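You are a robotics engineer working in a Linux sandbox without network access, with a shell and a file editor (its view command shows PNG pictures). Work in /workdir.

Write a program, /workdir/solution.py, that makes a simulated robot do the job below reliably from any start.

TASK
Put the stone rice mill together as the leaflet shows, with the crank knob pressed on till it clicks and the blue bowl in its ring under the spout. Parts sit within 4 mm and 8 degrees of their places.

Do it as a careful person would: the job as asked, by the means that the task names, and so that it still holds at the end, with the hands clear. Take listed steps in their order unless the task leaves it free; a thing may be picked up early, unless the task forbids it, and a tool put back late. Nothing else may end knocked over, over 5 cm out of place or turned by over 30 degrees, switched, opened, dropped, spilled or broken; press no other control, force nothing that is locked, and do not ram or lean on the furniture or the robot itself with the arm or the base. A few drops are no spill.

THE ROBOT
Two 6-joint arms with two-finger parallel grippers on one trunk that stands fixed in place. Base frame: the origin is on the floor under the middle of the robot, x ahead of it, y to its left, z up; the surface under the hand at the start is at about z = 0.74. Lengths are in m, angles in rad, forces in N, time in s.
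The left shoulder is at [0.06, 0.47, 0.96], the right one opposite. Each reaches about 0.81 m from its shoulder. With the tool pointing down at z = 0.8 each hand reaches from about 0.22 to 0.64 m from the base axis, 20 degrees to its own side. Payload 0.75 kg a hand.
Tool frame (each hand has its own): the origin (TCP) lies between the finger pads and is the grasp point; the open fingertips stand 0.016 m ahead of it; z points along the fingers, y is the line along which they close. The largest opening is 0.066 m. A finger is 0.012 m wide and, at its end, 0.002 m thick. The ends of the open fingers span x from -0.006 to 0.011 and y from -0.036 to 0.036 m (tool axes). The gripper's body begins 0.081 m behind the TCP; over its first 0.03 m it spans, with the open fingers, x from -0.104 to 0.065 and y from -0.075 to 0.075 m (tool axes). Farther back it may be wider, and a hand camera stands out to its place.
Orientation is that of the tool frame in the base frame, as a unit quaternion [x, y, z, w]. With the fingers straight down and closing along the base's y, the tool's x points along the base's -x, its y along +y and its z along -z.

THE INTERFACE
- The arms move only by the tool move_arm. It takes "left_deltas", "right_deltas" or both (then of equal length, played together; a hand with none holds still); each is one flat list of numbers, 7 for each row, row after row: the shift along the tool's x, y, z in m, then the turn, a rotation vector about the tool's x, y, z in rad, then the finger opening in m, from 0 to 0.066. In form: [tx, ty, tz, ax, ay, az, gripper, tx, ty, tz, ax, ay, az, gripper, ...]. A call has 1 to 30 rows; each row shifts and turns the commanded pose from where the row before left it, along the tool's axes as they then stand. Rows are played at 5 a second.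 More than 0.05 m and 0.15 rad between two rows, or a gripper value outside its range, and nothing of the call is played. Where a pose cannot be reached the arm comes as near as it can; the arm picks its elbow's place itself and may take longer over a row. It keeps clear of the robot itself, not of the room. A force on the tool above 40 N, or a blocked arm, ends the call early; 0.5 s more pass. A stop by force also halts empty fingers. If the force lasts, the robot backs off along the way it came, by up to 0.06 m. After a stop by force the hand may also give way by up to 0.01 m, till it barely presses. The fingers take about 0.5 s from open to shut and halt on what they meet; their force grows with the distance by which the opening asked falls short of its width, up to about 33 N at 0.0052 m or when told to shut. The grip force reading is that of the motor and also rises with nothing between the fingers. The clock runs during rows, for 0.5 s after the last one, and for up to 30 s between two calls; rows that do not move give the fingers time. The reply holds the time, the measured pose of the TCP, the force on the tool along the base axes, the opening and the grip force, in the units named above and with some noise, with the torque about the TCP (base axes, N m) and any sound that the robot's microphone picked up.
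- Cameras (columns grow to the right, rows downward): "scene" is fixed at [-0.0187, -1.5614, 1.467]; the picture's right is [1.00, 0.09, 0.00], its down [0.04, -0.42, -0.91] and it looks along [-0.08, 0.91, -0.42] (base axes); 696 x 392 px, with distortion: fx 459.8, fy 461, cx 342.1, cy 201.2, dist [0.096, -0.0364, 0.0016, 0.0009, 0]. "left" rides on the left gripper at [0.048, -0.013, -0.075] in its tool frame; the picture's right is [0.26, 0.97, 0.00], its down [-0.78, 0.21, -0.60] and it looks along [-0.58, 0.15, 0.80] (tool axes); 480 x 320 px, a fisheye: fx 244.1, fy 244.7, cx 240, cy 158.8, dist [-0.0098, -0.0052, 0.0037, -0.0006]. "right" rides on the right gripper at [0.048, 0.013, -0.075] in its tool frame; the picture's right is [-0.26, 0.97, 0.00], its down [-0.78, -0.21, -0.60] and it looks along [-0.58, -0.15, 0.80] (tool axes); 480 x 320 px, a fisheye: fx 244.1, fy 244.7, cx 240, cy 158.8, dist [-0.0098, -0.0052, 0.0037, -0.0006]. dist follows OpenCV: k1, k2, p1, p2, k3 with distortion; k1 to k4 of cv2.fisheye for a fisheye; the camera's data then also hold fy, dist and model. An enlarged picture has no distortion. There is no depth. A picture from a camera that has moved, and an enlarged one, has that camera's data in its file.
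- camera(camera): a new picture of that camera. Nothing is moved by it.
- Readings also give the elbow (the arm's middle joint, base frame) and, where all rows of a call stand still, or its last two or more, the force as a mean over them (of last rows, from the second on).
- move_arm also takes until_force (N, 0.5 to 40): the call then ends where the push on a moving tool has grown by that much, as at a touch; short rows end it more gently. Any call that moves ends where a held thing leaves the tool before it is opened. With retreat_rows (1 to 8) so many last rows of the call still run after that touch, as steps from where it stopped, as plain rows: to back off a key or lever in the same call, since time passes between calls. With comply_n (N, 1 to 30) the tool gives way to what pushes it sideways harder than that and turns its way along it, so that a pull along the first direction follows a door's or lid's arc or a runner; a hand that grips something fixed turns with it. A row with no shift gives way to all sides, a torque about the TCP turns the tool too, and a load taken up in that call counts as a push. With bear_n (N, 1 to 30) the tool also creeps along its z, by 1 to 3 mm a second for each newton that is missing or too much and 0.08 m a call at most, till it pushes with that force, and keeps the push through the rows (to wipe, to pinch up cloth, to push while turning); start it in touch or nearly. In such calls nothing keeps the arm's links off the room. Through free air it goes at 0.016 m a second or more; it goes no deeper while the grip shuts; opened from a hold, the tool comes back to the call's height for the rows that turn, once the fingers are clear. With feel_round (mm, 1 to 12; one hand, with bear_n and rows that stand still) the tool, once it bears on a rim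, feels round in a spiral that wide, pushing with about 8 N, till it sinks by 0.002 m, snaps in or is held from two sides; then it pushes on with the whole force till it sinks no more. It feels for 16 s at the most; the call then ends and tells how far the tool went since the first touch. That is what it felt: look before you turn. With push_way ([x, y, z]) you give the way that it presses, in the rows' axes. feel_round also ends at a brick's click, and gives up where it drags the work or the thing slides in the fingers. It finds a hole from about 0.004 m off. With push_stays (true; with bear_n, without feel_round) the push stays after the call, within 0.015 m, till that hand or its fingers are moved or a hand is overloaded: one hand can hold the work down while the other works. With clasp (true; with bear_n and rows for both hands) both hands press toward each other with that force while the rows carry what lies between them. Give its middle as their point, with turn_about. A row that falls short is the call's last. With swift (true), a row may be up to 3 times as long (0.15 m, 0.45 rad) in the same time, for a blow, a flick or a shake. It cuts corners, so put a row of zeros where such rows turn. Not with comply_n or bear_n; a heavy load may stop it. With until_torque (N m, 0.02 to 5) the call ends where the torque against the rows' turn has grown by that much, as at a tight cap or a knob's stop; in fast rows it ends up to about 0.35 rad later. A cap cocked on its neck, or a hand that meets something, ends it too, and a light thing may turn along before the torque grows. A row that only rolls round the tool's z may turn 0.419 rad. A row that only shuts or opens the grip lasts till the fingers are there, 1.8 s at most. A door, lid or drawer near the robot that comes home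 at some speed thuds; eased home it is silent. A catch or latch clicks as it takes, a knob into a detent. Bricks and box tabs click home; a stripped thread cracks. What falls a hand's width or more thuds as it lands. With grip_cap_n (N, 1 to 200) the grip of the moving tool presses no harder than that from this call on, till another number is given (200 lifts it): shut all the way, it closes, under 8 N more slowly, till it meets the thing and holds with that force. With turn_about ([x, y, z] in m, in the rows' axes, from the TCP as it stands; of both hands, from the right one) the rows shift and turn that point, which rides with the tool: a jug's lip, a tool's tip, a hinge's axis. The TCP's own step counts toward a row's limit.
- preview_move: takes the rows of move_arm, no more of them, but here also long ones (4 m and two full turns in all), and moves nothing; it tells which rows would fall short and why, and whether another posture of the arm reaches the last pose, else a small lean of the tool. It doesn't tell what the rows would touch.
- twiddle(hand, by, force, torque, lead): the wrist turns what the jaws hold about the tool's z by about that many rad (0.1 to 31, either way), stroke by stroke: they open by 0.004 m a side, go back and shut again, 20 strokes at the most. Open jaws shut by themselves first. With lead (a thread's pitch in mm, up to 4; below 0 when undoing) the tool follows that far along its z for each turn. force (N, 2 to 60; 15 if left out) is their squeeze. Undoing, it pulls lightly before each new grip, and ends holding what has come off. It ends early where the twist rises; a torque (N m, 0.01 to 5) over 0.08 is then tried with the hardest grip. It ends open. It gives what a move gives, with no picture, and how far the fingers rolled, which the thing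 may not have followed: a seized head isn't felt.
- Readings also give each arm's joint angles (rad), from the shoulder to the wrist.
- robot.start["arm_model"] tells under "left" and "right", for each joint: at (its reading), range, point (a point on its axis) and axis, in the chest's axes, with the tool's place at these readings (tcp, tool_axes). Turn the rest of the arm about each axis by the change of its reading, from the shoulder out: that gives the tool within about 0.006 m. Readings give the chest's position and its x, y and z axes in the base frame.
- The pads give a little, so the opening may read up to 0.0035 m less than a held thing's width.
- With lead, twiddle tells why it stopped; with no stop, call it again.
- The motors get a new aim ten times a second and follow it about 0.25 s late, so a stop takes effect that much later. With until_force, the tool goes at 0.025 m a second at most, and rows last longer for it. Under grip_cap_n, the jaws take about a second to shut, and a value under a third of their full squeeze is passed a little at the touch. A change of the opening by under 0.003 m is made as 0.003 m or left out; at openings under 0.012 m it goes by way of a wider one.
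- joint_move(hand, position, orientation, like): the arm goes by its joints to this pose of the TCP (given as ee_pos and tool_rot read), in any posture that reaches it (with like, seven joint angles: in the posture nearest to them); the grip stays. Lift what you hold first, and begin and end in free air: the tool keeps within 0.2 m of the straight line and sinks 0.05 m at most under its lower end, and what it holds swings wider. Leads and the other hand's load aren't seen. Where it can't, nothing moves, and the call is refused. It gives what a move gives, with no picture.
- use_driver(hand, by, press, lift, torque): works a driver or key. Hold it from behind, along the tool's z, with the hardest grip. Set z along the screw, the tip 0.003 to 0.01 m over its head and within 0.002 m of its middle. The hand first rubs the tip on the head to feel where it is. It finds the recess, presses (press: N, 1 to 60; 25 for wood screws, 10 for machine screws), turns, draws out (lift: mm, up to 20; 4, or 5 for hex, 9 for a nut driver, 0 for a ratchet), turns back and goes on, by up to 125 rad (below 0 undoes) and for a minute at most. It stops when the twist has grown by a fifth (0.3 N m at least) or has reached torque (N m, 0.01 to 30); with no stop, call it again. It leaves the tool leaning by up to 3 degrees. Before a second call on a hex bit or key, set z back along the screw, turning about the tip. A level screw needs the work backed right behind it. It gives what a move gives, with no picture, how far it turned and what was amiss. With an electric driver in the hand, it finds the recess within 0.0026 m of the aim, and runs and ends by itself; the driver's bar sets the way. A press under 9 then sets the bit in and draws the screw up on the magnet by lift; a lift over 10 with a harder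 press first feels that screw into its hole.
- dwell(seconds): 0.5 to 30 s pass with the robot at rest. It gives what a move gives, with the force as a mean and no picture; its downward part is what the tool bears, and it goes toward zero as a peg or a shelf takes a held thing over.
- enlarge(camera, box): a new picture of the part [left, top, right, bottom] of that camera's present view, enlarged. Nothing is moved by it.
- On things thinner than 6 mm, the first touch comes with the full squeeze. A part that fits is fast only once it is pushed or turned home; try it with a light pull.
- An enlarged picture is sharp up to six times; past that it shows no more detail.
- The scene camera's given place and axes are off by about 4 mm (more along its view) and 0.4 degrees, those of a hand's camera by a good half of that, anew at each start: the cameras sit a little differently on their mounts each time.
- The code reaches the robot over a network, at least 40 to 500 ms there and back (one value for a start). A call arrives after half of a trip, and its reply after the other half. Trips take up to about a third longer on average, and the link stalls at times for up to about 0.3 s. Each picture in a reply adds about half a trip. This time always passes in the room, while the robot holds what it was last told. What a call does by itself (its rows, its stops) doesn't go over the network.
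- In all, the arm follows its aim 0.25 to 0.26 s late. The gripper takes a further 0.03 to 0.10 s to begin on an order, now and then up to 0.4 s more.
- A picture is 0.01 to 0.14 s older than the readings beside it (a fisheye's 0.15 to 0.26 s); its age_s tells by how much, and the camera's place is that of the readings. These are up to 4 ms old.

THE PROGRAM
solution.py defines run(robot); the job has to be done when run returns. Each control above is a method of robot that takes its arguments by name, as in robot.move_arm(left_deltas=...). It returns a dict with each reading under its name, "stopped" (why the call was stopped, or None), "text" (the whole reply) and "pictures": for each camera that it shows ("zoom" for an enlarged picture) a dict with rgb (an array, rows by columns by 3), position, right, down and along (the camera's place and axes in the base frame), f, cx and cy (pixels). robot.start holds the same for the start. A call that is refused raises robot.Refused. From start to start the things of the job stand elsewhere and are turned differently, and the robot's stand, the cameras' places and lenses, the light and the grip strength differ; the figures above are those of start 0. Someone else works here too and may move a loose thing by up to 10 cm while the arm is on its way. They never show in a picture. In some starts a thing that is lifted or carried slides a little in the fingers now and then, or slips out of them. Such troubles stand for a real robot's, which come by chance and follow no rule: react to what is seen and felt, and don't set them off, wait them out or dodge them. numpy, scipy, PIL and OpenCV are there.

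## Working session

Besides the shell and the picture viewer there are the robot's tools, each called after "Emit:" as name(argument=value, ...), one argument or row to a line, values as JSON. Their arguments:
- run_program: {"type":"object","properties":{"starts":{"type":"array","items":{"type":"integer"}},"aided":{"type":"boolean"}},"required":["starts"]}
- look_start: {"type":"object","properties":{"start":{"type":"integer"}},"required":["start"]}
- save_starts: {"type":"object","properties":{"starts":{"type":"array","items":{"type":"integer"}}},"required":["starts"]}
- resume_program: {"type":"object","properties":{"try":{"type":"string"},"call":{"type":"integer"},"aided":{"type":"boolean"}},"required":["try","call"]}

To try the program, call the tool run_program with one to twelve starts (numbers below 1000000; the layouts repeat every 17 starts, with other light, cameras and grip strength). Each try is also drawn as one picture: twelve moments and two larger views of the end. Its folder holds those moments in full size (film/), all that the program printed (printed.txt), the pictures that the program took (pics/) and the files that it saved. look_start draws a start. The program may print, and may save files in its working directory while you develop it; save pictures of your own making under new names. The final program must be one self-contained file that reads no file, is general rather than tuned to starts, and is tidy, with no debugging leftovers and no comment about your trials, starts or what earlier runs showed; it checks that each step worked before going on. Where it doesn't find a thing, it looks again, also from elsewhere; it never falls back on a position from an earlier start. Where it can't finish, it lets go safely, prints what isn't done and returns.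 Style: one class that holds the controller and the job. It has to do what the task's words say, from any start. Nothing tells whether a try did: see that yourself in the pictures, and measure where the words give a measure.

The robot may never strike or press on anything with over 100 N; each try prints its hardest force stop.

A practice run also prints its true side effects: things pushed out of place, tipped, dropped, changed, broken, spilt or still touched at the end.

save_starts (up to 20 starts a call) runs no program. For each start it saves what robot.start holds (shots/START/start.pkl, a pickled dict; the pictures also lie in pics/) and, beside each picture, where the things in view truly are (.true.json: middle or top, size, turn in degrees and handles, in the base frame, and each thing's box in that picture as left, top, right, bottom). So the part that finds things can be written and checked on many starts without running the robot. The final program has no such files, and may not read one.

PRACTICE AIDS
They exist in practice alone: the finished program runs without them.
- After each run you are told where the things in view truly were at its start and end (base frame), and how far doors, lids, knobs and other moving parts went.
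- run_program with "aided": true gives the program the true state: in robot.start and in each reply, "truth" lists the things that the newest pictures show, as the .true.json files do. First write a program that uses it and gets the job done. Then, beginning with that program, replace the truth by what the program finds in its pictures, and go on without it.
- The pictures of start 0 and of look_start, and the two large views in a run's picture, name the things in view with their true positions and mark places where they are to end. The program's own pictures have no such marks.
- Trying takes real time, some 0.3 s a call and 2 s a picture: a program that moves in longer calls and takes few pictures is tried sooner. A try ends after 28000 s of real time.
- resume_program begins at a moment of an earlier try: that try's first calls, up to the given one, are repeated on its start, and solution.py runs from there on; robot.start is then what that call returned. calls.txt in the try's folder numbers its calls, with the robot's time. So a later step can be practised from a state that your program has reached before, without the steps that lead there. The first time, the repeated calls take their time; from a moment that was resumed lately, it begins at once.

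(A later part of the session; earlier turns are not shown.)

```bash
cd /workdir; sed -n 1,420p src/f_job.py
```

```text
# ----------------------------------------------------------------- the job

SURE, PLAUSIBLE = 0.48, 0.25  # scores of a part that has been sighted
SAG = 5 * MM  # how far a hand hangs below its aim
SHOULDER_DRAG = 0.06  # how much more a rising shoulder trails its aim, in rad for each metre of reach


class MillAssembler:
    """Controls both arms and does the job. A step that does not work out raises RuntimeError."""

    def __init__(self, robot):
        self.robot = robot
        self.readings = dict(robot.start)
        self.lens = {hand: robot.start['pictures'][hand] for hand in HANDS}
        self.mount, self.bias = {}, dict.fromkeys(HANDS, 0.0)
        for hand in HANDS:  # the cameras' places are the reference; the tools' readings lie a little off it
            read, camera = self.read_pose(hand), self.told_pose(self.lens[hand])
            self.mount[hand] = shift(MOUNT[hand]) @ turn(rotation_vector(inverse(read) @ camera))
            self.bias[hand] = apply(read, MOUNT[hand]) - origin(camera)
        self.aim = {hand: self.read_pose(hand) for hand in HANDS}
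        self.opening = dict.fromkeys(HANDS, WIDE_OPEN)
        self.load = dict.fromkeys(HANDS, 0.0)  # upward force that each hand is to bring up
        self.lead = dict.fromkeys(HANDS, 0.0)  # how far the joints' aims lie ahead for that
        self.errors = {hand: np.zeros(12) for hand in HANDS}  # six of the joints, six of the camera's mount
        self.white = {hand: np.ones(3) for hand in HANDS}
        self.table = Record(shape=[block((150, 1000), (-1000, 1000), (-40, 0))], pose=shift(0.74 * Z))
        self.mill = Record(shape=MILL, pose=None, round=False, seated=True)
        self.board = Record(shape=BOARD, pose=None)
        self.leaflet = Record(shape=LEAFLET, pose=None)
        self.parts = {part.name: part for part in leaflet_parts()}
        self.held = {hand: None for hand in HANDS}
        self.clicked = False

    # ---- readings

    def read_pose(self, hand):
        rotation = Rotation.from_quat(self.readings[hand + '_tool_rot']).as_rotvec()
        return shift(np.array(self.readings[hand + '_ee_pos']) - self.bias[hand]) @ turn(rotation)

    @staticmethod
    def told_pose(picture):
        axes = Rotation.from_matrix(np.c_[picture['right'], picture['down'], picture['along']])
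        return shift(picture['position']) @ turn(axes.as_rotvec())

    def corrected(self, hand, T):
        """The true tool pose for one as read."""
        return forward(hand, joints(hand, T) + self.errors[hand][:6])

    def tool(self, hand):
        return self.corrected(hand, self.read_pose(hand))

    def camera_on(self, hand, tool):
        return tool @ self.mount[hand] @ twist(self.errors[hand][6:], np.zeros(3))

    def width(self, hand):
        return self.readings[hand + '_gripper_width']

    # ---- moving

    def play(self, hand, poses, boost=0.0):
        """Sends the hand through the true poses, one row each; the boost raises the shoulder's aim."""
        q = joints(hand, np.array(poses))
        leads = self.load[hand] * jacobian(hand, q)[..., 5] / STIFFNESS
        leads[:, 1] -= boost
        aims, self.lead[hand] = forward(hand, q + leads - self.errors[hand][:6]), leads[-1]
        for first in range(0, len(aims), 30):
            rows = []
            for aim in aims[first:first + 30]:
                step = inverse(self.aim[hand]) @ aim
                motion = np.r_[origin(step), rotation_vector(step)]
                motion = (motion / max(1, norm(motion[:3]) / 0.049, norm(motion[3:]) / 0.148)).round(6)
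                self.aim[hand] = self.aim[hand] @ shift(motion[:3]) @ turn(motion[3:])
                rows += [*motion.tolist(), self.opening[hand]]
            self.readings.update(self.robot.move_arm(**{hand + '_deltas': rows}))
            self.clicked |= bool(re.search(r'heard.*(click|snap)', self.readings['text'], re.IGNORECASE))
            if self.readings['stopped']:
                self.aim[hand], self.lead[hand] = self.read_pose(hand), 0.0
                raise RuntimeError(f"the {hand} arm was stopped: {self.readings['stopped']}")
            if norm(origin(self.aim[hand]) - origin(self.read_pose(hand))) > 0.12:
                self.pin_aim(hand, shift(2 * SAG * Z) @ self.read_pose(hand))
                raise RuntimeError(f'the {hand} arm fell short of its way')

    def pin_aim(self, hand, aim):
        """Gives the robot the hand's aim outright, so that it is again the one that is reckoned with here."""
        try:
            self.readings.update(self.robot.joint_move(
                hand=hand, position=origin(aim).tolist(), like=self.readings[hand + '_joint angles'],
                orientation=Rotation.from_matrix(aim[:3, :3]).as_quat().tolist()))
            self.aim[hand], self.lead[hand] = aim, 0.0
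        except self.robot.Refused:
            pass

    def aimed(self, hand):
        return forward(hand, joints(hand, self.aim[hand]) + self.errors[hand][:6] - self.lead[hand])

    def follow(self, hand, path, speed):
        """Goes along a dense path at up to speed metres a row, easing in and out."""
        path = np.concatenate([[self.aimed(hand)], path])
        steps = inverse(path[:-1]) @ path[1:]
        effort = np.maximum(norm(origin(steps)) / speed, norm(rotation_vector(steps)) / min(4 * speed, 0.12))
        marks = np.r_[0, np.cumsum(effort + 1e-9)]
        count = int(marks[-1] + 1.5) + 1
        pace = np.minimum(np.minimum(np.arange(1, count + 1), np.arange(count, 0, -1)) / 2.5, 1)
        places = np.interp(np.cumsum(pace) / pace.sum() * marks[-1], marks, np.arange(len(path)))
        index = np.minimum(places.astype(int), len(steps) - 1)
        shares = (places - index)[:, None]
        poses = path[index] @ shift(shares * origin(steps[index])) @ turn(shares * rotation_vector(steps[index]))
        q = joints(hand, np.r_[path[:1], poses])
        rising = (np.diff(q[:, 1]) < 0) * (not self.load[hand])
        boost = rising * SHOULDER_DRAG * norm((origin(arm_frames(hand, q[1:])[1]) - SHOULDER[hand])[:, :2])
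        self.play(hand, [*poses, path[-1]], (np.r_[0, boost] + np.r_[boost, boost[-1]]) / 2)

    def things(self, *without):
        """Everything on the table whose place is known."""
        bodies = [self.table, Record(shape=STAND, pose=np.eye(4)), self.mill, self.board, self.leaflet, *self.parts.values()]
        skipped = [*without, *self.held.values()]
        return [body for body in bodies if body.pose is not None and not any(body is s for s in skipped)]

    def obstacles(self, hand):
        return self.things() + arm_bodies(other(hand), self.tool(other(hand)), self.width(other(hand)))

    def travel(self, hand, goal):
        part = self.held[hand]
        path = route(hand, self.tool(hand), goal, max(self.width(hand), self.opening[hand]), self.obstacles(hand), part)
        if path is None:
            raise RuntimeError(f'the {hand} arm has no clear way')
        self.follow(hand, shift(SAG * Z) @ path, 0.04 if not part else 0.008 if part.weight else 0.03)

    def foot(self, hand):
        """The point that the hand is steered by, in the tool's frame: the held part's foot, or the tool's origin."""
        return origin(self.held[hand].in_hand) if self.held[hand] else np.zeros(3)

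    def miss(self, hand, goal):
        """The motion about the foot that is left until the tool is at the goal."""
        return gap(self.tool(hand) @ shift(self.foot(hand)), goal @ shift(self.foot(hand)))

    def steer(self, hand, goal, advance, gain=0.7, way=-Z):
        """One small step along the way that also makes up for the error across it; gives the distance left.

        Near the goal the wrist takes over the corrections from the shoulder, whose friction swallows small ones.
        """
        part, error = self.held[hand], self.miss(hand, goal)
        left = error[3:] @ way
        error[3:] -= left * way
        rates = jacobian(hand, joints(hand, self.tool(hand)), self.foot(hand)).T
        ahead = np.linalg.solve(rates, np.r_[0, 0, 0, advance * way])
        bearable = np.array([0.5 * DEG, 0.5 * DEG, (5 if part and part.round else 1) * DEG, 0.1 * MM, 0.1 * MM, 0.1 * MM])
        easy = np.array([0.03, 0.004 + max(left, 0), 0.03, 0.05, 0.05, 0.05]) if way[2] else np.ones(6)
        least = [-1, -ahead[1] if part and part.weight else -1, -1, -1, -1, -1]
        step = lsq_linear(np.r_[rates / bearable[:, None], np.diag(1 / easy)], np.r_[gain * error / bearable, np.zeros(6)],
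                          (least, 1), 'bvls').x
        self.play(hand, [forward(hand, joints(hand, self.aimed(hand)) + ahead + step)])
        return self.miss(hand, goal)[3:] @ way

    def lag(self, hand):
        return origin(self.aimed(hand)) - origin(self.tool(hand)) - SAG * Z

    def approach(self, hand, goal, way=-Z):
        """Comes to the pose in ever shorter steps, which keeps the joints sliding and the hand on its line."""
        left = self.miss(hand, goal)[3:] @ way
        while left > 0.7 * MM:
            left = self.steer(hand, goal, np.clip((left - 5 * MM) / 2, 1.5 * MM, 9 * MM), way=way)
            if self.lag(hand) @ way > 30 * MM:
                raise RuntimeError(f'the {hand} hand met something on its way')

    def press(self, hand, goal, push, gain=0.0):
        """Goes on down until the tool has fallen behind its aim by the push; gives its height over the goal."""
        left, behind = -self.miss(hand, goal)[5], 0.0
        while behind < push and left > -6 * MM:
            step = np.clip(left / 6, 2 * MM, 4 * MM)
            before, left = left, self.steer(hand, goal, step, gain)
            behind = max(0.0, behind + 0.8 * step - (before - left))
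        return left

    def wiggle(self, hand, radius):
        """Circles the aim sideways, which frees a part that sticks."""
        angles = np.arange(1, 17) * np.pi / 3
        radii = radius * np.minimum(np.minimum(np.arange(1, 17), np.arange(15, -1, -1)) / 4, 1)
        self.play(hand, shift(np.c_[radii * np.cos(angles), radii * np.sin(angles), 0 * radii]) @ self.aimed(hand))

    def bear_down(self, hand, slip):
        """Presses straight down, harder and harder, until a click is heard or the hand slips down that far."""
        aim, height = self.aimed(hand), self.tool(hand)[2, 3]
        try:
            for force in range(4, 25, 2):
                if self.clicked or self.tool(hand)[2, 3] < height - slip:
                    break
                self.load[hand] = -force
                self.play(hand, [aim] * 2)
        except RuntimeError as trouble:
            print(f'While pressing: {trouble}.')
            aim = self.aimed(hand)
        self.load[hand] = 0.0
        self.play(hand, [aim] * 2)

    def rise(self, hand, height):
        """Goes up by at least the height, or as far as the mill leaves room over the held part."""
        start, part = self.aimed(hand), self.held[hand]
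        if part:
            points = apply(self.tool(hand) @ part.in_hand, part.skin)
            top = points[points[:, 2] > points[:, 2].max() - 5 * MM]
            height = min(height, hit(self.mill, top, Z + 0 * top).min() - 4 * SAG)
        heavy = part and part.weight
        path = straight(start, raised(hand, start, self.tool(hand)[2, 3] + height + (3 if heavy else 2) * SAG))
        self.follow(hand, hoisted(hand, np.r_[[start], path]) if heavy else path, 0.006 if heavy else 0.012)

    def set_fingers(self, hand, opening):
        self.opening[hand] = opening
        self.play(hand, [self.aimed(hand)])

    def park(self, hand):
        """Draws the arm back to its own side."""
        side = np.sign(SHOULDER[hand][1])
        goal = shift([0.31, 0.42 * side, 1.08]) @ spin(Z, -0.2 * side) @ spin(Y, np.pi)
        if norm(origin(self.tool(hand)) - origin(goal)) > 0.03:
            self.travel(hand, goal)
            self.pin_aim(hand, self.aim[hand])
        self.clear_view(hand)

    def clear_view(self, hand):
        """Opens empty fingers, which are otherwise in the camera's way."""
        if self.opening[hand] < WIDE_OPEN and not self.held[hand]:
            self.set_fingers(hand, WIDE_OPEN)

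    # ---- looking

    def look(self, hand, point, size):
        """An enlarged picture around the point, about size metres across there."""
        lens = self.lens[hand]
        local = apply(inverse(self.camera_on(hand, self.tool(hand))), point)
        middle = np.array([lens['cx'], lens['cy']]) + lens['f'] * angle_between(local, Z) * unit(local[:2])
        half = np.clip(lens['f'] * np.arctan(size / 2 / norm(local)), 36, 155)
        middle = np.clip(middle, half, np.array(lens['rgb'].shape[1::-1]) - half)
        box = np.r_[middle - half, middle + half].round().astype(int).tolist()
        picture = self.robot.enlarge(camera=hand, box=box)['pictures']['zoom']
        read = self.told_pose(picture) @ inverse(self.mount[hand])
        tool = self.corrected(hand, read)
        fingers = Record(shape=finger(1, self.width(hand)) + finger(-1, self.width(hand)), pose=tool)
        return Record(hand=hand, read=read, tool=tool, pose=self.camera_on(hand, tool), directions={}, colours=None,
                      focal=np.array([picture['f'], picture.get('fy', picture['f'])]),
                      centre=np.array([picture['cx'], picture['cy']]), white=self.white[hand],
                      image=cv2.GaussianBlur(picture['rgb'].astype(np.float32) + 12, (0, 0), 0.7),
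                      blockers=[fingers, *arm_bodies(other(hand), self.tool(other(hand)), self.width(other(hand)))])

    def go_to_see(self, hand, target, options):
        """Moves to the first viewpoint that is within reach and clear; tells whether there was one."""
        poses = viewpoints(hand, target, np.array(options, float) * [1, DEG, DEG, DEG])
        poses = poses[strain(hand, poses) < 2]
        poses = poses[clearance(hand, poses, WIDE_OPEN, self.obstacles(hand)) > 0.025]
        eyes = origin(self.camera_on(hand, poses))
        screens = arm_bodies(other(hand), self.tool(other(hand)), self.width(other(hand)))
        poses = poses[np.min([hit(body, eyes, target - eyes) for body in screens], axis=0) > 0.9]
        for T in poses[:3]:
            try:
                self.travel(hand, T)
                self.clear_view(hand)
                return True
            except RuntimeError:
                pass
        return False

    # ---- calibrating

    def find_mill(self, hand):
        """Looks for the mill base all over the table, from one place after another."""
        for y, bearing in ((0.05, 0), (-0.15, 15), (0.25, -15), (-0.3, -15), (0.4, 15)):
            target = np.array([0.52, y, 0.86])
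            if self.go_to_see(hand, target, [(d, bearing, e, 0) for e in (55, 45, 35) for d in (0.38, 0.42, 0.46)]):
                mill = spot_mill(self.look(hand, target, 0.7), self.table.pose[2, 3] + 12 * MM)
                if mill.match > 0.5:
                    self.mill.pose = shift(origin(mill.pose) * [1, 1, 0] + (self.table.pose[2, 3] + 12 * MM) * Z) \
                        @ spin(Z, heading(mill.pose[:3, 0]))
                    return
        raise RuntimeError('the mill base was not found')

    def calibrate(self):
        """Learns the errors of the joints and camera mounts from views of the mill base."""
        sightings = []
        self.park('right')
        self.find_mill('left')
        for hand in HANDS:
            self.park(other(hand))
            stations = [(0, 50, 0), (35, 40, 35), (30, 65, -35), (-10, 30, -40), (-35, 45, 30), (-30, 65, -30),
                        (0, 28, 0), (0, 68, 40), (15, 50, 0), (-15, 55, 10), (20, 32, -15), (-20, 35, 15)]
            count = 0
            for i, (bearing, elevation, roll) in enumerate(stations):
                target = apply(self.mill.pose, [0.02, 0, 0.1])
                options = [(d, bearing * k, elevation * k + 35 * (1 - k), roll)
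                           for k in (1, 0.75, 0.5, 0.25) for d in ((0.26, 0.3, 0.35, 0.4), (0.34, 0.4, 0.46))[i % 2]]
                if count < 8 and self.go_to_see(hand, target, options):
                    view = self.look(hand, target, 0.36)
                    mill = sight_mill(view, self.mill.pose, 0.04 if count > 1 else 0.16)
                    if mill.match > 0.5:
                        sightings.append((view, inverse(view.pose) @ mill.pose))
                        self.solve_errors(sightings)
                        count += 1
            if count < 5:
                raise RuntimeError(f'the {hand} arm could not be calibrated')
            self.white[hand] = np.median([bed_colour(*s) for s in sightings if s[0].hand == hand], axis=0)
        self.table.pose = shift((self.mill.pose[2, 3] - 12 * MM) * Z)

    def solve_errors(self, sightings):
        """Sets the arms' errors and the mill's place to what explains the sightings best."""
        expected = np.r_[[3 * DEG] * 6, [0.3 * DEG] * 3, 2 * MM, 2 * MM, 4 * MM]
        height = self.table.pose[2, 3] + 12 * MM
        by_hand = {hand: [(view.read, seen) for view, seen in sightings if view.hand == hand] for hand in HANDS}

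        def misfit(x):
            self.errors = {'left': x[:12], 'right': x[12:24]}
            self.mill.pose = shift(x[24:27]) @ spin(Z, x[27])
            terms = [x[:12] / expected, x[12:24] / expected, [(x[26] - height) / (2 * MM)]]
            for hand, pairs in by_hand.items():
                if pairs:
                    read, seen = np.swapaxes(pairs, 0, 1)
                    error = inverse(self.mill.pose) @ self.camera_on(hand, self.corrected(hand, read)) @ seen
                    terms += [rotation_vector(error).ravel() / (0.25 * DEG),
                              (apply(error, 0.1 * Z) - 0.1 * Z).ravel() / (0.6 * MM)]
            return np.concatenate(terms)

        guess = np.r_[self.errors['left'], self.errors['right'], origin(self.mill.pose), heading(self.mill.pose[:3, 0])]
        misfit(least_squares(misfit, guess, loss='soft_l1', x_scale=0.01, max_nfev=25).x)

    # ---- finding

    def visit(self, hand, target):
        """Takes a hand's camera to where it has a wide view of the target."""
        self.park(other(hand))
        return self.go_to_see(hand, target, [(d, 0, e, 0) for e in (65, 55, 45, 35) for d in (0.36, 0.42)])

    def find_board(self):
        """Finds the board from views of both its ends; the leaflet stands behind it."""
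        views = []
        for hand in HANDS[::-1]:
            for x, y in ((0.58, 0.36), (0.38, 0.33)):
                target = np.array([x, self.mill.pose[1, 3] + y * np.sign(SHOULDER[hand][1]), self.mill.pose[2, 3]])
                if self.visit(hand, target):
                    views.append(self.look(hand, target, 0.55))
        self.board.pose = self.leaflet.pose = spot_board(views, self.mill).pose

    def levels(self):
        """Heights of the top faces on which a part may rest."""
        return self.mill.pose[2, 3] + np.array([-12, 0, 11, 98, 112, 150]) * MM

    def scan(self, hand, target, size):
        """Looks around the target for the parts that are not well known, and closely at each likely spot."""
        if all(part.score > SURE for part in self.parts.values()):
            return
        wide, height = self.look(hand, target, size), self.mill.pose[2, 3]
        for part in sorted(self.parts.values(), key=lambda part: -part.radius):
            if part.score > SURE:
                continue
            known = [body for body in self.parts.values() if body.score > SURE] + [self.mill]
            points = [on_level(wide, pixel, height + 0.015) for pixel in colour_spots(wide, part, known, height)]
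            points = [p for p in points if (abs(apply(inverse(self.board.pose), p)[:2] - [0, 0.04]) < [0.56, 0.28]).all()]
            for point in points[:3]:
                view = self.look(hand, point, 3 * part.radius + 0.03)
                rivals = [rival for rival in self.parts.values() if rival is part or rival.score <= SURE
                          and rival.colours == part.colours]
                best = max((identify(rival, view, point, self.things(*rivals), self.levels()) for rival in rivals),
                           key=lambda body: body.score)
                if best.score > max(PLAUSIBLE, self.parts[best.name].score):
                    self.parts[best.name].pose, self.parts[best.name].score = best.pose, best.score
                if part.score > SURE:
                    break

    def survey(self):
        """Looks from one place after another until all loose parts are found."""
        stations = [(hand, x, y * np.sign(SHOULDER[hand][1]))
                    for places in (((-0.08, 0.28), (0.1, 0.3), (-0.12, 0.06)), ((-0.14, 0.42), (0.1, 0.46), (0.14, 0.1)),
                                   ((-0.2, 0.2), (0.0, 0.15), (-0.1, -0.15), (0.2, 0.3)))
                    for hand in HANDS for x, y in places]
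        for number, (hand, x, y) in enumerate(stations):
            if all(part.score > (SURE if number < 12 else PLAUSIBLE) for part in self.parts.values()):
                break
            target = origin(self.board.pose) + [x, y, 0]
            if self.visit(hand, target):
                self.scan(hand, target, 0.5)
        for part in self.parts.values():
            if part.score <= PLAUSIBLE:
                raise RuntimeError(f'the {part.name} was not found')
            part.score = 1.0

    def refresh(self, hand, part):
        """Takes a close look at a resting part; searches for it if it is no longer where it was."""
        point = middle_of(part)
        view = self.look(hand, point, 2.4 * part.radius + 0.04)
        bodies = [changed(part, pose=part.pose @ flip) for flip in part.look_alikes]
        for body in bodies:
            settle(body, [view], self.things(part), 10 * MM)
        body = max(bodies, key=lambda body: body.score)
        if body.score < SURE:
            body = identify(part, view, point, self.things(part), self.levels())
        if body.score > PLAUSIBLE:
            part.pose = body.pose
        else:
            self.seek(part)

    def seek(self, part):
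        """Searches for a part that is lost, first around its last known place."""
        point, parent, part.score = middle_of(part), self.parent(part), 0.0
        at_seat = parent.seated and norm(origin(part.pose) - apply(parent.pose, part.mouth)) < 0.04 + part.depth
        for hand in sorted(HANDS, key=lambda hand: norm(SHOULDER[hand] - point)):
            if part.score <= SURE and self.visit(hand, point):
                if at_seat:
                    self.confirm(part, [hand])
                self.scan(hand, point, 0.35)
        self.survey()

    def review(self):
        """Makes sure, from where the arms are parked, that the loose parts are still where they were."""
        for hand in HANDS:
            self.park(hand)
        for part in self.parts.values():
            if part.pose is not None and not part.seated and not (part.score and self.seems_in_place(part)):
                self.seek(part)
        self.survey()

    def seems_in_place(self, part):
```

```bash
cd /workdir; sed -n 421,830p src/f_job.py; cat hooks.py exp5.py
```

```text
        """False if the nearer hand's camera has a good view of the part's place and does not see it there."""
        point, others, body = middle_of(part), self.things(part), changed(part)
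        hand = 'left' if point[1] > -0.03 else 'right'
        if self.faces(hand, point):
            view = self.look(hand, point, 3 * part.radius + 0.05)
            if share_in_view(part, view, others) > 0.7:
                settle(body, [view], others, 8 * MM)
        return body.score > PLAUSIBLE

    def faces(self, hand, point):
        """Whether the point lies well within the view of the hand's camera."""
        local = apply(inverse(self.camera_on(hand, self.tool(hand))), point)
        return (abs(angle_between(local, Z) * unit(local[:2])) < [0.85, 0.55]).all()

    def sight_load(self, hand, views, *targets):
        """Fits the held part, which may have slid in the fingers, and the bodies that it is to meet."""
        part, tool = self.held[hand], views[0].tool
        others = self.things(*(target.source for target in targets))
        trials = []
        for reach, swivel in ((0, 0), (4 * MM, 6 * DEG), (14 * MM, 22 * DEG), (4 * MM, 64 * DEG)):
            load, *rest = trial = [changed(part, pose=tool @ part.in_hand), *map(changed, targets)]
            if reach:
                slides = grid([0], span(swivel, 2 * DEG), [0], span(reach, 1.5 * MM), [0], span(reach, 1.5 * MM))
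                search(load, views, tool @ twist(slides, np.zeros(3)) @ inverse(tool), [*others, *rest], 4.0)
            for _ in range(2):
                fit([(load, slack(np.array([1, 3, 1]) * DEG, np.array([2, 1, 2]) * MM, tool)),
                     *((target, target.slack) for target in rest)], views, others)
            trials.append((load.match - 0.02 * len(trials), trial))
            if load.match > (0.7 if reach else 0.75):
                break
        load, *rest = max(trials, key=lambda scored: scored[0])[1]
        part.pose, part.match, part.in_hand = load.pose, load.match, inverse(tool) @ load.pose
        return rest

    # ---- carrying

    def seat_pose(self, part, parent):
        """Where the part belongs, given its parent; the stone's bar points away from the spout."""
        return shift(apply(parent.pose, part.mouth) - part.depth * Z) @ spin(Z, heading(-self.mill.pose[:3, 0]))

    def parent(self, part):
        return self.parts.get(part.parent, self.mill)

    def seat_places(self, part):
        """The part's seat; the stone may be set on at any turn, since it can be turned on its pivot."""
        seat, turns = self.seat_pose(part, self.parent(part)), spin(Z, np.arange(0, 360, 15 if part.round else 360) * DEG)
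        places = []
        for yaw in [0.0] if part.round else np.arange(-180, 180, 5) * DEG:
            bar_end = apply(seat @ spin(Z, np.linspace(0, yaw)), 0.09 * X)  # it is hard to push where it is far away
            places.append(Record(poses=seat @ spin(Z, yaw) @ turns, seat=True, dragged=False, floor=0.0,
                                 costs=(yaw != 0) * (0.3 + 0.3 * abs(yaw) + 20 * max(bar_end[:, 0].max() - 0.55, 0)),
                                 lift=part.depth + (0.02 if part.weight else 0.03)))
        return places

    def plan(self, part):
        """The next leg of the part's way: straight to its seat or, if that is awkward, to a spot on the board."""
        bodies, places = self.things(part), [resting_place(part, part.pose), *self.seat_places(part)]
        leg = plan_carry(part, places, bodies)
        if leg is None or leg.cost > 2.5 * CARRY_COST:
            places += free_places(part, self.board, bodies[2:]) + (drag_places(part, bodies) if part.weight else [])
            leg = plan_carry(part, places, bodies)
        if leg is None:
            raise RuntimeError(f'there is no way to carry the {part.name}')
        return leg

    def pick(self, part, hold):
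        """Takes hold of the part; tells whether it was still where the hold expects it."""
        hand, part.pose = hold.hand, hold.pose
        self.park(other(hand))
        self.opening[hand] = hold.opening
        top = apply(part.pose, part.skin)[:, 2].max()
        self.travel(hand, raised(hand, hold.tool, max(top + 0.03, hold.tool[2, 3] + 0.04)))
        self.refresh(hand, part)
        if (norm(middle_of(part) - apply(hold.pose, part.shape[0].middle)) > 12 * MM
                or angle_between(part.pose[:3, 2], hold.pose[:3, 2]) > 12 * DEG):
            return False
        part.pose = min(part.pose @ part.likenesses, key=lambda pose: norm(gap(pose, hold.pose)[:3]))
        self.approach(hand, part.pose @ inverse(hold.pose) @ hold.tool)
        self.set_fingers(hand, 0.0)
        planned = inverse(hold.tool) @ hold.pose
        off = inverse(self.tool(hand)) @ part.pose @ inverse(planned)
        slide = np.r_[rotation_vector(off), origin(off)] * [0, 1, 0, 1, 0, 1]  # the fingers take out the rest
        part.in_hand, self.held[hand] = twist(slide, np.zeros(3)) @ planned, part
        self.check_grip(hand)
        return True

    def check_grip(self, hand):
        part = self.held[hand]
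        if not -5 * MM < self.width(hand) - part.grasps.width < 3 * MM:
            raise RuntimeError(f'the {part.name} is not rightly in the fingers')

    def load_view(self, hand, camera, points):
        """A picture, by either hand's camera, that shows the held part and the points."""
        part = self.held[hand]
        points = np.r_[apply(self.tool(hand) @ part.in_hand, part.skin), points]
        middle = (points.min(0) + points.max(0)) / 2
        return self.look(camera, middle, max(0.11, 2 * norm(points - middle).max() + 0.02))

    def aligned(self, hand, pose):
        """The tool pose that brings the held part to the pose; a round part's turn about its axis is left as it is."""
        part = self.held[hand]
        now = self.tool(hand) @ part.in_hand
        if part.round:
            pose = shift(origin(pose)) @ turn_onto(now[:3, 2], pose[:3, 2]) @ shift(-origin(now)) @ now
        return pose @ inverse(part.in_hand)

    def release(self, hand, opening):
        """Eases the arm, lets go and draws the hand up and away."""
        part, tool = self.held[hand], self.tool(hand)
        if self.load[hand] or self.aimed(hand)[2, 3] < tool[2, 3]:
            self.load[hand] = 0.0
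            self.play(hand, [shift(2 * MM * Z) @ tool] * 2)
        part.pose, self.held[hand] = tool @ part.in_hand, None
        self.set_fingers(hand, opening)
        self.rise(hand, apply(part.pose, part.skin)[:, 2].max() - tool[2, 3] + 0.03)

    def watch(self, hand, target, elevations=(25, 35)):
        """Sets the other hand's camera beside the target; gives the hands whose cameras now see it."""
        options = [(d, b, e, 0) for d in (0.24, 0.3, 0.37, 0.44, 0.52) for e in elevations for b in (0, 20, -20, 40, -40)]
        return [hand, other(hand)] if self.go_to_see(other(hand), target, options) else [hand]

    def set_down(self, hand, hold):
        """Stands or lays the held part on the board."""
        part = self.held[hand]
        self.travel(hand, shift(0.04 * Z) @ hold.pose @ inverse(part.in_hand))
        cameras = self.watch(hand, origin(hold.pose) + 0.04 * Z)
        self.check_grip(hand)
        self.sight_load(hand, [self.load_view(hand, camera, np.zeros((0, 3))) for camera in cameras])
        goal = self.aligned(hand, hold.pose)
        self.approach(hand, shift(4 * MM * Z) @ goal)
        self.press(hand, goal, 3 * MM)
        self.release(hand, hold.opening)
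        part.pose = shift((origin(part.pose) - origin(hold.pose)) * [1, 1, 0]) @ hold.pose

    def put_aside(self, hand):
        """Sets the held part down on a free spot of the board, from where it can be taken anew."""
        part, bodies = self.held[hand], self.things()
        part.pose = self.tool(hand) @ part.in_hand
        hold = min((best_hold(hand, part, place, inverse(part.in_hand), bodies)
                    for place in free_places(part, self.board, bodies[2:])), key=lambda hold: hold.cost, default=None)
        if hold is None or hold.cost == np.inf:
            raise RuntimeError(f'there is no free spot for the {part.name}')
        self.rise(hand, part.depth + 0.02)
        self.park(other(hand))
        self.set_down(hand, hold)

    def drag(self, hand, hold):
        """Slides the held part over the board, with half of its weight taken off."""
        self.load[hand] = self.held[hand].weight / 2
        self.follow(hand, shift(SAG * Z) @ straight(self.tool(hand), hold.tool), 0.004)
        self.release(hand, hold.opening)

    # ---- fitting

    def sight_seat(self, hand, cameras, target, pose):
        """Looks at the held part and its target, the parent as last seen; gives the tool pose that seats the part."""
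        part = self.held[hand]
        around = apply(target.pose, part.mouth) + grid([-1, 1], [-1, 1], [0]) * (0.045 if part.parent == 'mill' else 0.02)
        self.play(hand, [self.aimed(hand)] * 2)  # lets the arm come to rest
        self.check_grip(hand)
        seen, = self.sight_load(hand, [self.load_view(hand, camera, around) for camera in cameras], target)
        if part.match < 0.3 or seen.seen > 15 and seen.match < 0.35:
            raise RuntimeError(f'the {part.name} and its seat could not be lined up')
        target.pose = seen.pose
        return self.aligned(hand, shift(origin(self.seat_pose(part, target)) - origin(pose)) @ pose)

    def lower_in(self, hand, goal):
        """Lowers the held part into its seat by feel, and frees it where it sticks."""
        part = self.held[hand]
        self.approach(hand, shift((part.depth - 0.5 * MM) * Z) @ goal)
        left, tries = self.press(hand, goal, 3 * MM, 0.6 * part.has_play), 0
        while left > 2 * MM and tries < 3:
            before, entered = left, left < part.depth - 3 * MM
            self.wiggle(hand, (2 + tries) * MM)
            left = self.press(hand, goal, (4 + tries if entered else 1.5) * MM, 0.6 * part.has_play)
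            tries = 0 if left < before - 2 * MM else tries + 1

    def centre(self, hand, seated_tool):
        """Slides a part that has play in its seat to the middle of it."""
        for _ in range(4):
            goal = seated_tool()
            if norm(self.miss(hand, goal)[3:5]) < 1 * MM:
                return
            for _ in range(10):
                if norm(self.miss(hand, goal)[3:5]) > 0.5 * MM:
                    self.steer(hand, goal, 0.0, 0.5)

    def insert(self, hand, hold, lift):
        """Lines the held part up over its seat, lowers it in and lets go."""
        part = self.held[hand]
        parent = self.parent(part)
        above, lean = shift(lift * Z) @ hold.pose @ inverse(part.in_hand), (1.2 if parent.round else 0.3) * DEG
        aside = min(rotate(parent.pose, part.lead_ins), key=lambda aside: strain(hand, shift(aside) @ above) + 20 * norm(aside)
                    + cramp(clearance(hand, shift(aside - 0.02 * Z) @ above, self.width(hand), self.things())))
        self.travel(hand, shift(aside + SAG * Z) @ above)
        cameras = self.watch(hand, origin(hold.pose) + part.depth * Z)
        target = changed(parent, source=parent, slack=slack([lean, lean, 1 * DEG], 1 * MM))
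        seated_tool = partial(self.sight_seat, hand, cameras, target, hold.pose)
        goal = shift((part.depth + 14 * MM) * Z) @ seated_tool()
        self.approach(hand, shift(aside) @ goal)
        if aside.any():
            self.approach(hand, goal, -unit(aside))
        self.lower_in(hand, seated_tool())
        if part.has_play:
            self.centre(hand, seated_tool)
        miss = self.miss(hand, seated_tool())
        if -miss[5] > max(0.45 * part.depth, 2.5 * MM) or norm(miss[3:5]) > 5 * MM:
            raise RuntimeError(f'the {part.name} did not go in')
        if part.name == 'knob':
            self.clicked = False
            self.bear_down(hand, 3 * MM)
        self.release(hand, hold.opening)
        self.confirm(part, cameras)
        if not part.seated:
            raise RuntimeError(f'the {part.name} did not stay in its seat')

    def confirm(self, part, cameras):
        """Looks for the part at its seat. It counts as lost if it is not there, and as seated if it is home."""
        parent, others = changed(self.parent(part)), self.things(part, self.parent(part))
        home = self.seat_pose(part, parent)
        home = home @ spin(Z, heading(rotate(inverse(home), part.pose[:3, 0])))
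        body = changed(part, pose=home)
        views = [self.look(camera, apply(parent.pose, part.mouth), 3 * part.radius + 0.06) for camera in cameras]
        aside = span((6 if part.has_play else 3) * MM, 1 * MM)
        search(body, views, shift(grid(aside, aside, np.arange(-3 * MM, part.depth + 3 * MM, 1 * MM))), [parent, *others])
        fit([(body, slack(1 * DEG, 1 * MM)), (parent, slack(0.5 * DEG, 1 * MM))], views, others)
        off = origin(body.pose) - origin(self.seat_pose(part, parent))
        part.score = float(body.match > 0.45)
        part.seated = body.match > 0.45 and off[2] < 3.5 * MM and norm(off[:2]) < (2.5 if part.has_play else 4) * MM
        part.pose = body.pose if part.score and not part.seated else home

    def press_knob(self):
        """Presses the knob, which sits on the pin, with shut fingers until it clicks."""
        knob = self.parts['knob']
        hand, touch = best_poke(pokes(21 * MM * Z), 0.0, shift(np.outer([0.02, 0], Z)) @ knob.pose, self.things())
        self.park(other(hand))
        self.opening[hand] = 0.0
        self.travel(hand, shift(0.04 * Z) @ knob.pose @ touch)
        body = changed(knob)
        views = [self.look(camera, middle_of(knob), 0.11) for camera in self.watch(hand, middle_of(knob))]
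        fit([(body, slack(0, 2 * MM))], views, self.things(knob))
        self.approach(hand, shift(6 * MM * Z) @ body.pose @ touch)
        self.press(hand, body.pose @ touch, 3 * MM)
        self.bear_down(hand, 8 * MM)
        self.rise(hand, 0.03)
        if not self.clicked:
            raise RuntimeError('the knob did not click')

    # ---- turning the stone

    def sight_stone(self, hand, reach):
        """Measures how the stone is turned on its pivot, with all that it carries; gives the turn that is left."""
        stone = self.parts['stone']
        view = self.look(hand, apply(stone.pose, [0.02, 0, 0.05]), 0.22)
        others, nudges = self.things(stone), twist(np.outer(span(7 * DEG, 1 * DEG), np.r_[Z, 0, 0, 0]), origin(stone.pose))
        body = max((changed(stone, pose=stone.pose @ spin(Z, yaw)) for yaw in span(reach, 12 * DEG)),
                   key=lambda body: search(body, [view], nudges, others, 3.0))
        fit([(body, slack([0, 0, 2 * DEG], 1 * MM))], [view], others)
        if body.match < 0.3:
            raise RuntimeError('the stone is not where it should be')
        self.note_turn(heading(rotate(inverse(stone.pose), body.pose[:3, 0])))
        return heading(rotate(inverse(stone.pose), -self.mill.pose[:3, 0]))

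    def note_turn(self, angle):
< truncated lines 265-297 >
... sign * min(left if left < 2 * DEG else 0.7 * left, 12 * DEG)
        self.play(hand, [shift(SAG * Z) @ twist(np.r_[-sign * 8 * DEG * Z, 0, 0, 0], origin(start)) @ self.tool(hand)])
        self.rise(hand, 0.05)

    def turn_stone(self, tolerance):
        """Turns the stone until its bar points away from the spout."""
        hand = min(HANDS, key=lambda hand: norm(SHOULDER[hand] - origin(self.mill.pose)))
        for _ in range(9):
            self.visit(hand, apply(self.parts['stone'].pose, 0.04 * Z))
            left = self.sight_stone(hand, np.pi)
            if abs(left) < tolerance:
                return
            self.push_bar(np.clip(left, -50 * DEG, 50 * DEG))
        raise RuntimeError('the stone could not be turned to its place')

    # ---- the whole job

    def still_holds(self, hand):
        """Whether the part is still in the fingers, by their opening and by sight."""
        part = self.held[hand]
        if self.width(hand) < part.grasps.width - 6 * MM:
            return False
        view = self.load_view(hand, hand, np.zeros((0, 3)))
        self.sight_load(hand, [view])
        return part.grasps.width > 6 * MM or rate(part, view, self.things()) > PLAUSIBLE

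    def deliver(self, leg):
        """Takes the held part to the leg's end, trying again for as long as it stays in the fingers."""
        hand, part = leg.take.hand, self.held[leg.take.hand]
        self.load[hand] = part.weight
        for number in range(7 if part.weight else 4):
            try:
                self.rise(hand, (part.depth if number else 0.0) + (0.0 if part.weight else 0.03))
                self.check_grip(hand)
                return self.insert(hand, leg.leave, leg.place.lift) if leg.place.seat else self.set_down(hand, leg.leave)
            except RuntimeError as trouble:
                if not self.held[hand] or not self.still_holds(hand):
                    raise
                print(f'Trying again: {trouble}.')
        if not part.weight:
            self.put_aside(hand)
        raise RuntimeError(f'the {part.name} could not be brought to its place')

    def assemble(self, part):
        """Brings the part to its seat, leg by leg."""
        for _ in range(7):
            if part.seated:
                return
            self.review()
            leg = self.plan(part)
            if self.pick(part, leg.take):
                if leg.place.dragged:
                    self.drag(leg.take.hand, leg.leave)
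                else:
                    self.deliver(leg)
        raise RuntimeError(f'the {part.name} does not get to its seat')

    def let_go(self, hand):
        """Lowers what the hand holds onto whatever is below, opens the fingers and lifts the hand clear."""
        part = self.held[hand]
        if part and self.still_holds(hand):
            points = apply(self.tool(hand) @ part.in_hand, part.skin)
            drop = min(hit(body, points, -Z + 0 * points).min() for body in self.things())
            self.press(hand, shift(-min(drop, 0.3) * Z) @ self.tool(hand), 3 * MM)
        if part:
            self.release(hand, min(part.grasps.width + 0.02, WIDE_OPEN))
            part.score = 0.0
        elif clearance(hand, self.tool(hand), self.width(hand), self.things()) < 0.02:
            self.load[hand] = 0.0
            self.rise(hand, 0.05)

    def clear_hands(self):
        """Leaves both hands empty and out of the way, as far as that can be done."""
        for step, hand in product((self.let_go, self.let_go, self.park, self.park), HANDS):
            try:
                step(hand)
            except (RuntimeError, self.robot.Refused) as trouble:
                print(f'While clearing the hands: {trouble}.')

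    def persist(self, step):
        """Does the step; after a trouble it clears the hands and tries again. Tells whether it worked."""
        for _ in range(5):
            try:
                step()
                return True
            except (RuntimeError, self.robot.Refused) as trouble:
                print(f'Trouble: {trouble}.')
                self.clear_hands()
        return False

    def steps(self):
        """The job's steps in their order, each with what it achieves."""
        yield 'calibrating on the mill base', self.calibrate
        yield 'finding the board', self.find_board
        for part in self.parts.values():
            yield f'fitting the {part.name}', partial(self.assemble, part)
            if part.name == 'stone':
                yield 'turning the stone to its place', partial(self.turn_stone, 1.3 * DEG)
            if part.name == 'knob':
                yield 'pressing the knob till it clicks', lambda: self.clicked or self.press_knob()
                yield 'checking the turn of the stone', partial(self.turn_stone, 2 * DEG)

    def run(self):
        steps = list(self.steps())
        while steps and self.persist(steps[0][1]):
            steps.pop(0)
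        self.clear_hands()
        print(f"Not done: {', '.join(name for name, _ in steps)}." if steps else 'The mill is put together.')


def run(robot):
    MillAssembler(robot).run()


# ======================= DEV HOOKS =======================
import pickle, time as _time, traceback, os
_log=open('log.txt','w')
def LOG(*a):
    with np.printoptions(precision=2,suppress=True,linewidth=200): _log.write(' '.join(map(str,a))+'\n');_log.flush()
def pack(v):
    d=dict(vars(v));d['image']=cv2.imencode('.jpg',np.clip(v.image-12+.5,0,255).astype(np.uint8),[cv2.IMWRITE_JPEG_QUALITY,97,cv2.IMWRITE_JPEG_SAMPLING_FACTOR,cv2.IMWRITE_JPEG_SAMPLING_FACTOR_444])[1];d['directions']={};d['colours']=None;return d
DEV=Record(views=[],calls=0,steps=[],depth=0,fits=[],m=None)
class Spy:
    def __init__(s,r): s.r=r;s.start=r.start;s.Refused=r.Refused
    def __getattr__(s,n):
        def call(**k):
            DEV.calls+=1
            out=getattr(s.r,n)(**k)
            if out.get('stopped'): LOG('  STOP',out['stopped'])
            for line in out.get('text','').split('\n'):
                if any(w in line.lower() for w in('sound','click','snap','thud','heard','short','cannot','could not')): LOG('  TEXT',line[:200])
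            if 'truth' in out: DEV.truth=out['truth']
            return out
        return call
def lite(b): return Record(name=getattr(b,'name','mill'),pose=b.pose,match=getattr(b,'match',0),seen=getattr(b,'seen',0))
def snapshot(m,tag):
    d={k:v for k,v in vars(m).items() if k not in('robot','lens','readings') and not callable(v)}
    d['parts']={n:{k:getattr(p,k) for k in('pose','score','in_hand','seated')} for n,p in m.parts.items()};d['held']={h:p and p.name for h,p in m.held.items()}
    for k in('table','mill','board','leaflet'): d[k]=d[k].pose
    d['lens']={h:{**{k:l[k] for k in('cx','cy','f')},'rgb':np.zeros((320,480,0))} for h,l in m.lens.items()};d['readings']={k:v for k,v in m.readings.items() if k not in('pictures','truth')}
    pickle.dump(d,open('state_%03d.pkl'%DEV.calls,'wb'));LOG('SNAP',DEV.calls,tag)
def restore(robot,d,calls):
    m=MillAssembler.__new__(MillAssembler);vars(m).update(d);m.robot=robot;DEV.calls=calls
    m.parts={p.name:p for p in leaflet_parts()}
    for n,p in m.parts.items(): vars(p).update(d['parts'][n])
    m.held={h:m.parts.get(n) for h,n in d['held'].items()}
    m.table=Record(shape=[block((150,1000),(-1000,1000),(-40,0))],pose=d['table']);m.mill=Record(shape=MILL,pose=d['mill'],round=False,seated=True);m.board=Record(shape=BOARD,pose=d['board']);m.leaflet=Record(shape=LEAFLET,pose=d['leaflet'])
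    return m
def trace(name,before=None,after=None):
    f=getattr(MillAssembler,name)
    def g(m,*a,**k):
        if before: before(m,*a,**k)
        t=_time.process_time()
        try: r=f(m,*a,**k)
        except RuntimeError as e:
            if not hasattr(e,'told'): e.told=1;LOG('  RAISE',name,e)
            raise
        DEV.cpu=_time.process_time()-t
        if after: after(m,r,*a,**k)
        return r
    setattr(MillAssembler,name,g)
def pstr(p): return '%s %.2f %s t%.0f y%.0f'%(p.name,p.score,(middle_of(p)*1e3).round(1),np.arccos(np.clip(p.pose[2,2],-1,1))/DEG,heading(p.pose[:3,2 if abs(p.pose[2,2])<.7 else 0])/DEG) if p.pose is not None else p.name+' none'
def tstr(T): return '%.0f%s'%(np.arccos(-T[2,2])/DEG,'^' if T[2,0]>.02 else '')
def a_look(m,v,*a): v.call=DEV.calls;DEV.views.append(pack(v))
def a_step(m,r,h,w,adv=0,*a,**k):
    e=m.miss(h,w)
    DEV.steps.append(dict(call=DEV.calls,hand=h,want=w,tool=m.tool(h),aim=m.aimed(h),t=m.readings['time'],force=m.readings[h+'_ft_force'],held=m.held[h] and m.held[h].name))
    R=spin(Z,-heading(origin(w)-SHOULDER[h]));g=gap(m.tool(h),m.aimed(h))
    LOG('    s%d err'%DEV.calls,(rotate(R,e[3:])*1e3).round(1),(rotate(R,e[:3])/DEG).round(1),'aim',(rotate(R,g[3:])*1e3).round(1),'F',rotate(R,np.array(m.readings[h+'_ft_force'])).round(0))
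_fit=fit
def fit(loose,views,*a,**k):
    _fit(loose,views,*a,**k);DEV.fit=([lite(b) for b,_ in loose],[v.call for v in views if hasattr(v,'call')])
def b_load(m,h,*a): DEV.ih=m.held[h].in_hand
def a_load(m,r,h,views,*tg):
    p=m.held[h];DEV.fits.append(([lite(b) for b in(p,*r)],[v.call for v in views]));g=gap(DEV.ih,p.in_hand)
    LOG('  load#%d c%d %s %.2f slid'%(len(DEV.fits)-1,DEV.calls,p.name,p.match),(g[3:]*1e3).round(1),(g[:3]/DEG).round(1),'tilt %.1f'%(np.arccos(min(1,p.pose[2,2]))/DEG),*[x for t in r for x in('| tgt %.2f/%d'%(t.match,t.seen),((apply(t.pose,p.mouth)-apply(t.source.pose,p.mouth))*1e3).round(1),'rel',((origin(p.pose)-apply(t.pose,p.mouth))*1e3).round(1))],'cpu %.1f'%DEV.cpu)
def a_refresh(m,r,h,p): DEV.fits.append(([lite(p)],[DEV.views[-1]['call']]));LOG('  refresh#%d'%(len(DEV.fits)-1),pstr(p),'cpu %.1f'%DEV.cpu)
_identify=identify
def identify(part,view,*a):
    t=_time.process_time();b=_identify(part,view,*a)
    if b.score>0: DEV.fits.append(([lite(b)],[view.call]));LOG('    identify#%d'%(len(DEV.fits)-1),pstr(b),'cpu %.1f'%(_time.process_time()-t))
    return b
trace('look',None,a_look);trace('steer',None,a_step);trace('sight_load',b_load,a_load);trace('refresh',None,a_refresh)
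trace('calibrate',None,lambda m,r:LOG('calibrated',DEV.calls,origin(m.mill.pose)*1e3,heading(m.mill.pose[:3,0])/DEG,'cpu %.0f'%DEV.cpu))
trace('find_board',None,lambda m,r:LOG('board',DEV.calls,origin(m.board.pose)*1e3,heading(m.board.pose[:3,0])/DEG,'cpu %.0f'%DEV.cpu))
trace('scan',lambda m,h,t,s:LOG('  scan',DEV.calls,h,t));trace('survey',lambda m:DEV.__setattr__('sc',[p for p in m.parts.values() if p.score<1]),lambda m,r:DEV.sc and LOG('surveyed',DEV.calls,'cpu %.0f'%DEV.cpu,*['\n   '+pstr(p) for p in DEV.sc]))
trace('review',lambda m:snapshot(m,''));trace('seek',lambda m,p:LOG('  SEEK',p.name,middle_of(p)));trace('plan',None,lambda m,r,p:LOG('PLAN',p.name,r.take.hand,'cost %.1f'%r.cost,tstr(r.take.tool),'drag' if r.place.dragged else 'seat' if r.place.seat else origin(r.place.poses[0]),'t=%.0f cpu %.1f'%(m.readings['time'],DEV.cpu)))
trace('set_fingers',None,lambda m,r,h,o:LOG('  fingers',DEV.calls,'%.1f -> %.1f  %.0fN'%(o*1e3,m.width(h)*1e3,m.readings[h+'_finger_force'])))
trace('press',lambda m,*a:LOG('    press'),lambda m,r,*a:LOG('  pressed c%d to %.1f'%(DEV.calls,r*1e3)));trace('wiggle',lambda m,h,r:LOG('  wiggle %.1f'%(r*1e3)))
trace('approach',None,lambda m,r,h,g,*a,**k:LOG('  approached c%d'%DEV.calls,(m.miss(h,g)[3:]*1e3).round(1)))
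trace('insert',lambda m,h,o,l:DEV.__setattr__('hand',h) or LOG(' insert',DEV.calls,tstr(o.tool),joints(h,o.tool)));trace('set_down',lambda m,h,o:LOG(' set_down',DEV.calls,tstr(o.tool)))
trace('watch',None,lambda m,r,h,t,*a:LOG('  watch',len(r),'%.2f'%norm(origin(m.camera_on(other(h),m.tool(other(h))))-t)))
for n in('travel','check_grip','sight_seat','pick'): trace(n)
def dump(): pickle.dump(dict(views=DEV.views,steps=DEV.steps,fits=DEV.fits),open('data.pkl','wb'))

def fake_survey(m):
    T={};exec(open('/workdir/truth_dev.py').read(),T);tr={t['name']:t for t in T['TRUTH'][int(os.getcwd().split('start')[-1].split('/')[0])%17]}
    N={'peg':'pivot peg','bush':'bronze bush','stone':'top stone','pin':'crank pin','grip':'crank grip','knob':'crank knob','hopper':'rice hopper','bowl':'small blue bowl'}
    t=tr['mill base'];G=m.mill.pose@inverse(shift([*t['centre'][:2],0.752])@spin(Z,t['yaw']*DEG)@shift([-0.0575,0,0]))
    b=tr['mill board'];board=Record(shape=BOARD,pose=shift([*b['centre'][:2],.752])@spin(Z,b['yaw']*DEG));m.board.pose=m.leaflet.pose=G@board.pose
    for n,p in m.parts.items():
        t=tr[N[n]];tilt=t['tilt'] if t['tilt']>5 else 0;rest=min(p.rests,key=lambda r:abs(np.arccos(r[2,2])/DEG-tilt))
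        c=np.array(t['centre']);c[2]=.752 if supported(c*[1,1,0]+.752*Z,[board]) else .74
        if n=='hopper' and tilt: t=dict(t,yaw=-90)
        p.pose=G@shift(c)@spin(Z,(t['yaw']-90*(tilt>0))*DEG)@rest@shift([-0.0175*(n=='stone'),0,0]);p.score=1.0

trace('travel',None,lambda m,r,h,g:m.held[h] and LOG('  carried c%d'%DEV.calls,(gap(m.tool(h),g)[3:]*1e3).round(1),joints(h,m.tool(h))))
trace('push_bar',lambda m,a:LOG(' push_bar c%d %.1f'%(DEV.calls,a/DEG)),lambda m,r,a:LOG('  pushed'))
def a_stone(m,r,h,x): DEV.fits.append(DEV.fit);LOG('  stone#%d c%d left %.1f match %.2f'%(len(DEV.fits)-1,DEV.calls,r/DEG,DEV.fit[0][0].match))
trace('sight_stone',None,a_stone)

def a_play(m,r,h,poses,*a):
    if m.load[h]<0: LOG('  bear c%d %.0f N z %.1f'%(DEV.calls,m.load[h],m.tool(h)[2,3]*1e3),(origin(m.tool(h))[:2]*1e3).round(1),np.array(m.readings[h+'_ft_force']),m.clicked)
trace('play',None,a_play)
trace('rise',lambda m,h,z:DEV.__setattr__('z0',m.tool(h)[2,3]),lambda m,r,h,z:LOG('    rose %.0f of %.0f'%((m.tool(h)[2,3]-DEV.z0)*1e3,z*1e3)))

class Abort(Exception): pass
DEV.troubles=0
def print(*a):
    LOG('PRINT',*a);DEV.troubles+=1 if a[0].startswith('Trying') else 3 if a[0].startswith('Trouble') else 0
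    if DEV.troubles>MAXTROUBLE: raise Abort()
MAXTROUBLE=8
def a_confirm(m,r,p,h): DEV.fits.append(DEV.fit);b,par=DEV.fit[0];LOG('  confirm#%d %s %.2f/%d %.2f'%(len(DEV.fits)-1,p.name,b.match,b.seen,par.match),((origin(b.pose)-origin(m.seat_pose(p,par)))*1e3).round(1),p.seated)
trace('confirm',None,a_confirm)
_settle=settle
def settle(body,views,others,reach):
    _settle(body,views,others,reach)
    if reach==8*MM: DEV.fits.append(DEV.fit);LOG('    review#%d'%(len(DEV.fits)-1),pstr(body))

_bp=best_poke
def best_poke(*a):
    h,t=_bp(*a);LOG('  poke',h,(apply(t,[.002,0,FINGER_TIP])*1e3).round(),t[:3,2].round(2));return h,t

FAKE=0
def run(robot):
    if os.path.exists('/workdir/resume.txt'):
        path,calls=open('/workdir/resume.txt').read().split();d=pickle.load(open('/workdir/runs/%s/state_%03d.pkl'%(path,int(calls)),'rb'))
        m=restore(Spy(robot),d,int(calls));m.readings=dict(robot.start);m.calibrate=m.find_board=lambda:0
        if m.parts['pin'].seated: ts=m.turn_stone;m.turn_stone=lambda t:t>1.5*DEG and ts(t)
    else:
        m=MillAssembler(Spy(robot))
        if FAKE: m.find_board=lambda:fake_survey(m)
    try: m.run()
    except Exception: LOG(traceback.format_exc()[-700:])
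    dump();snapshot(m,'end')
```

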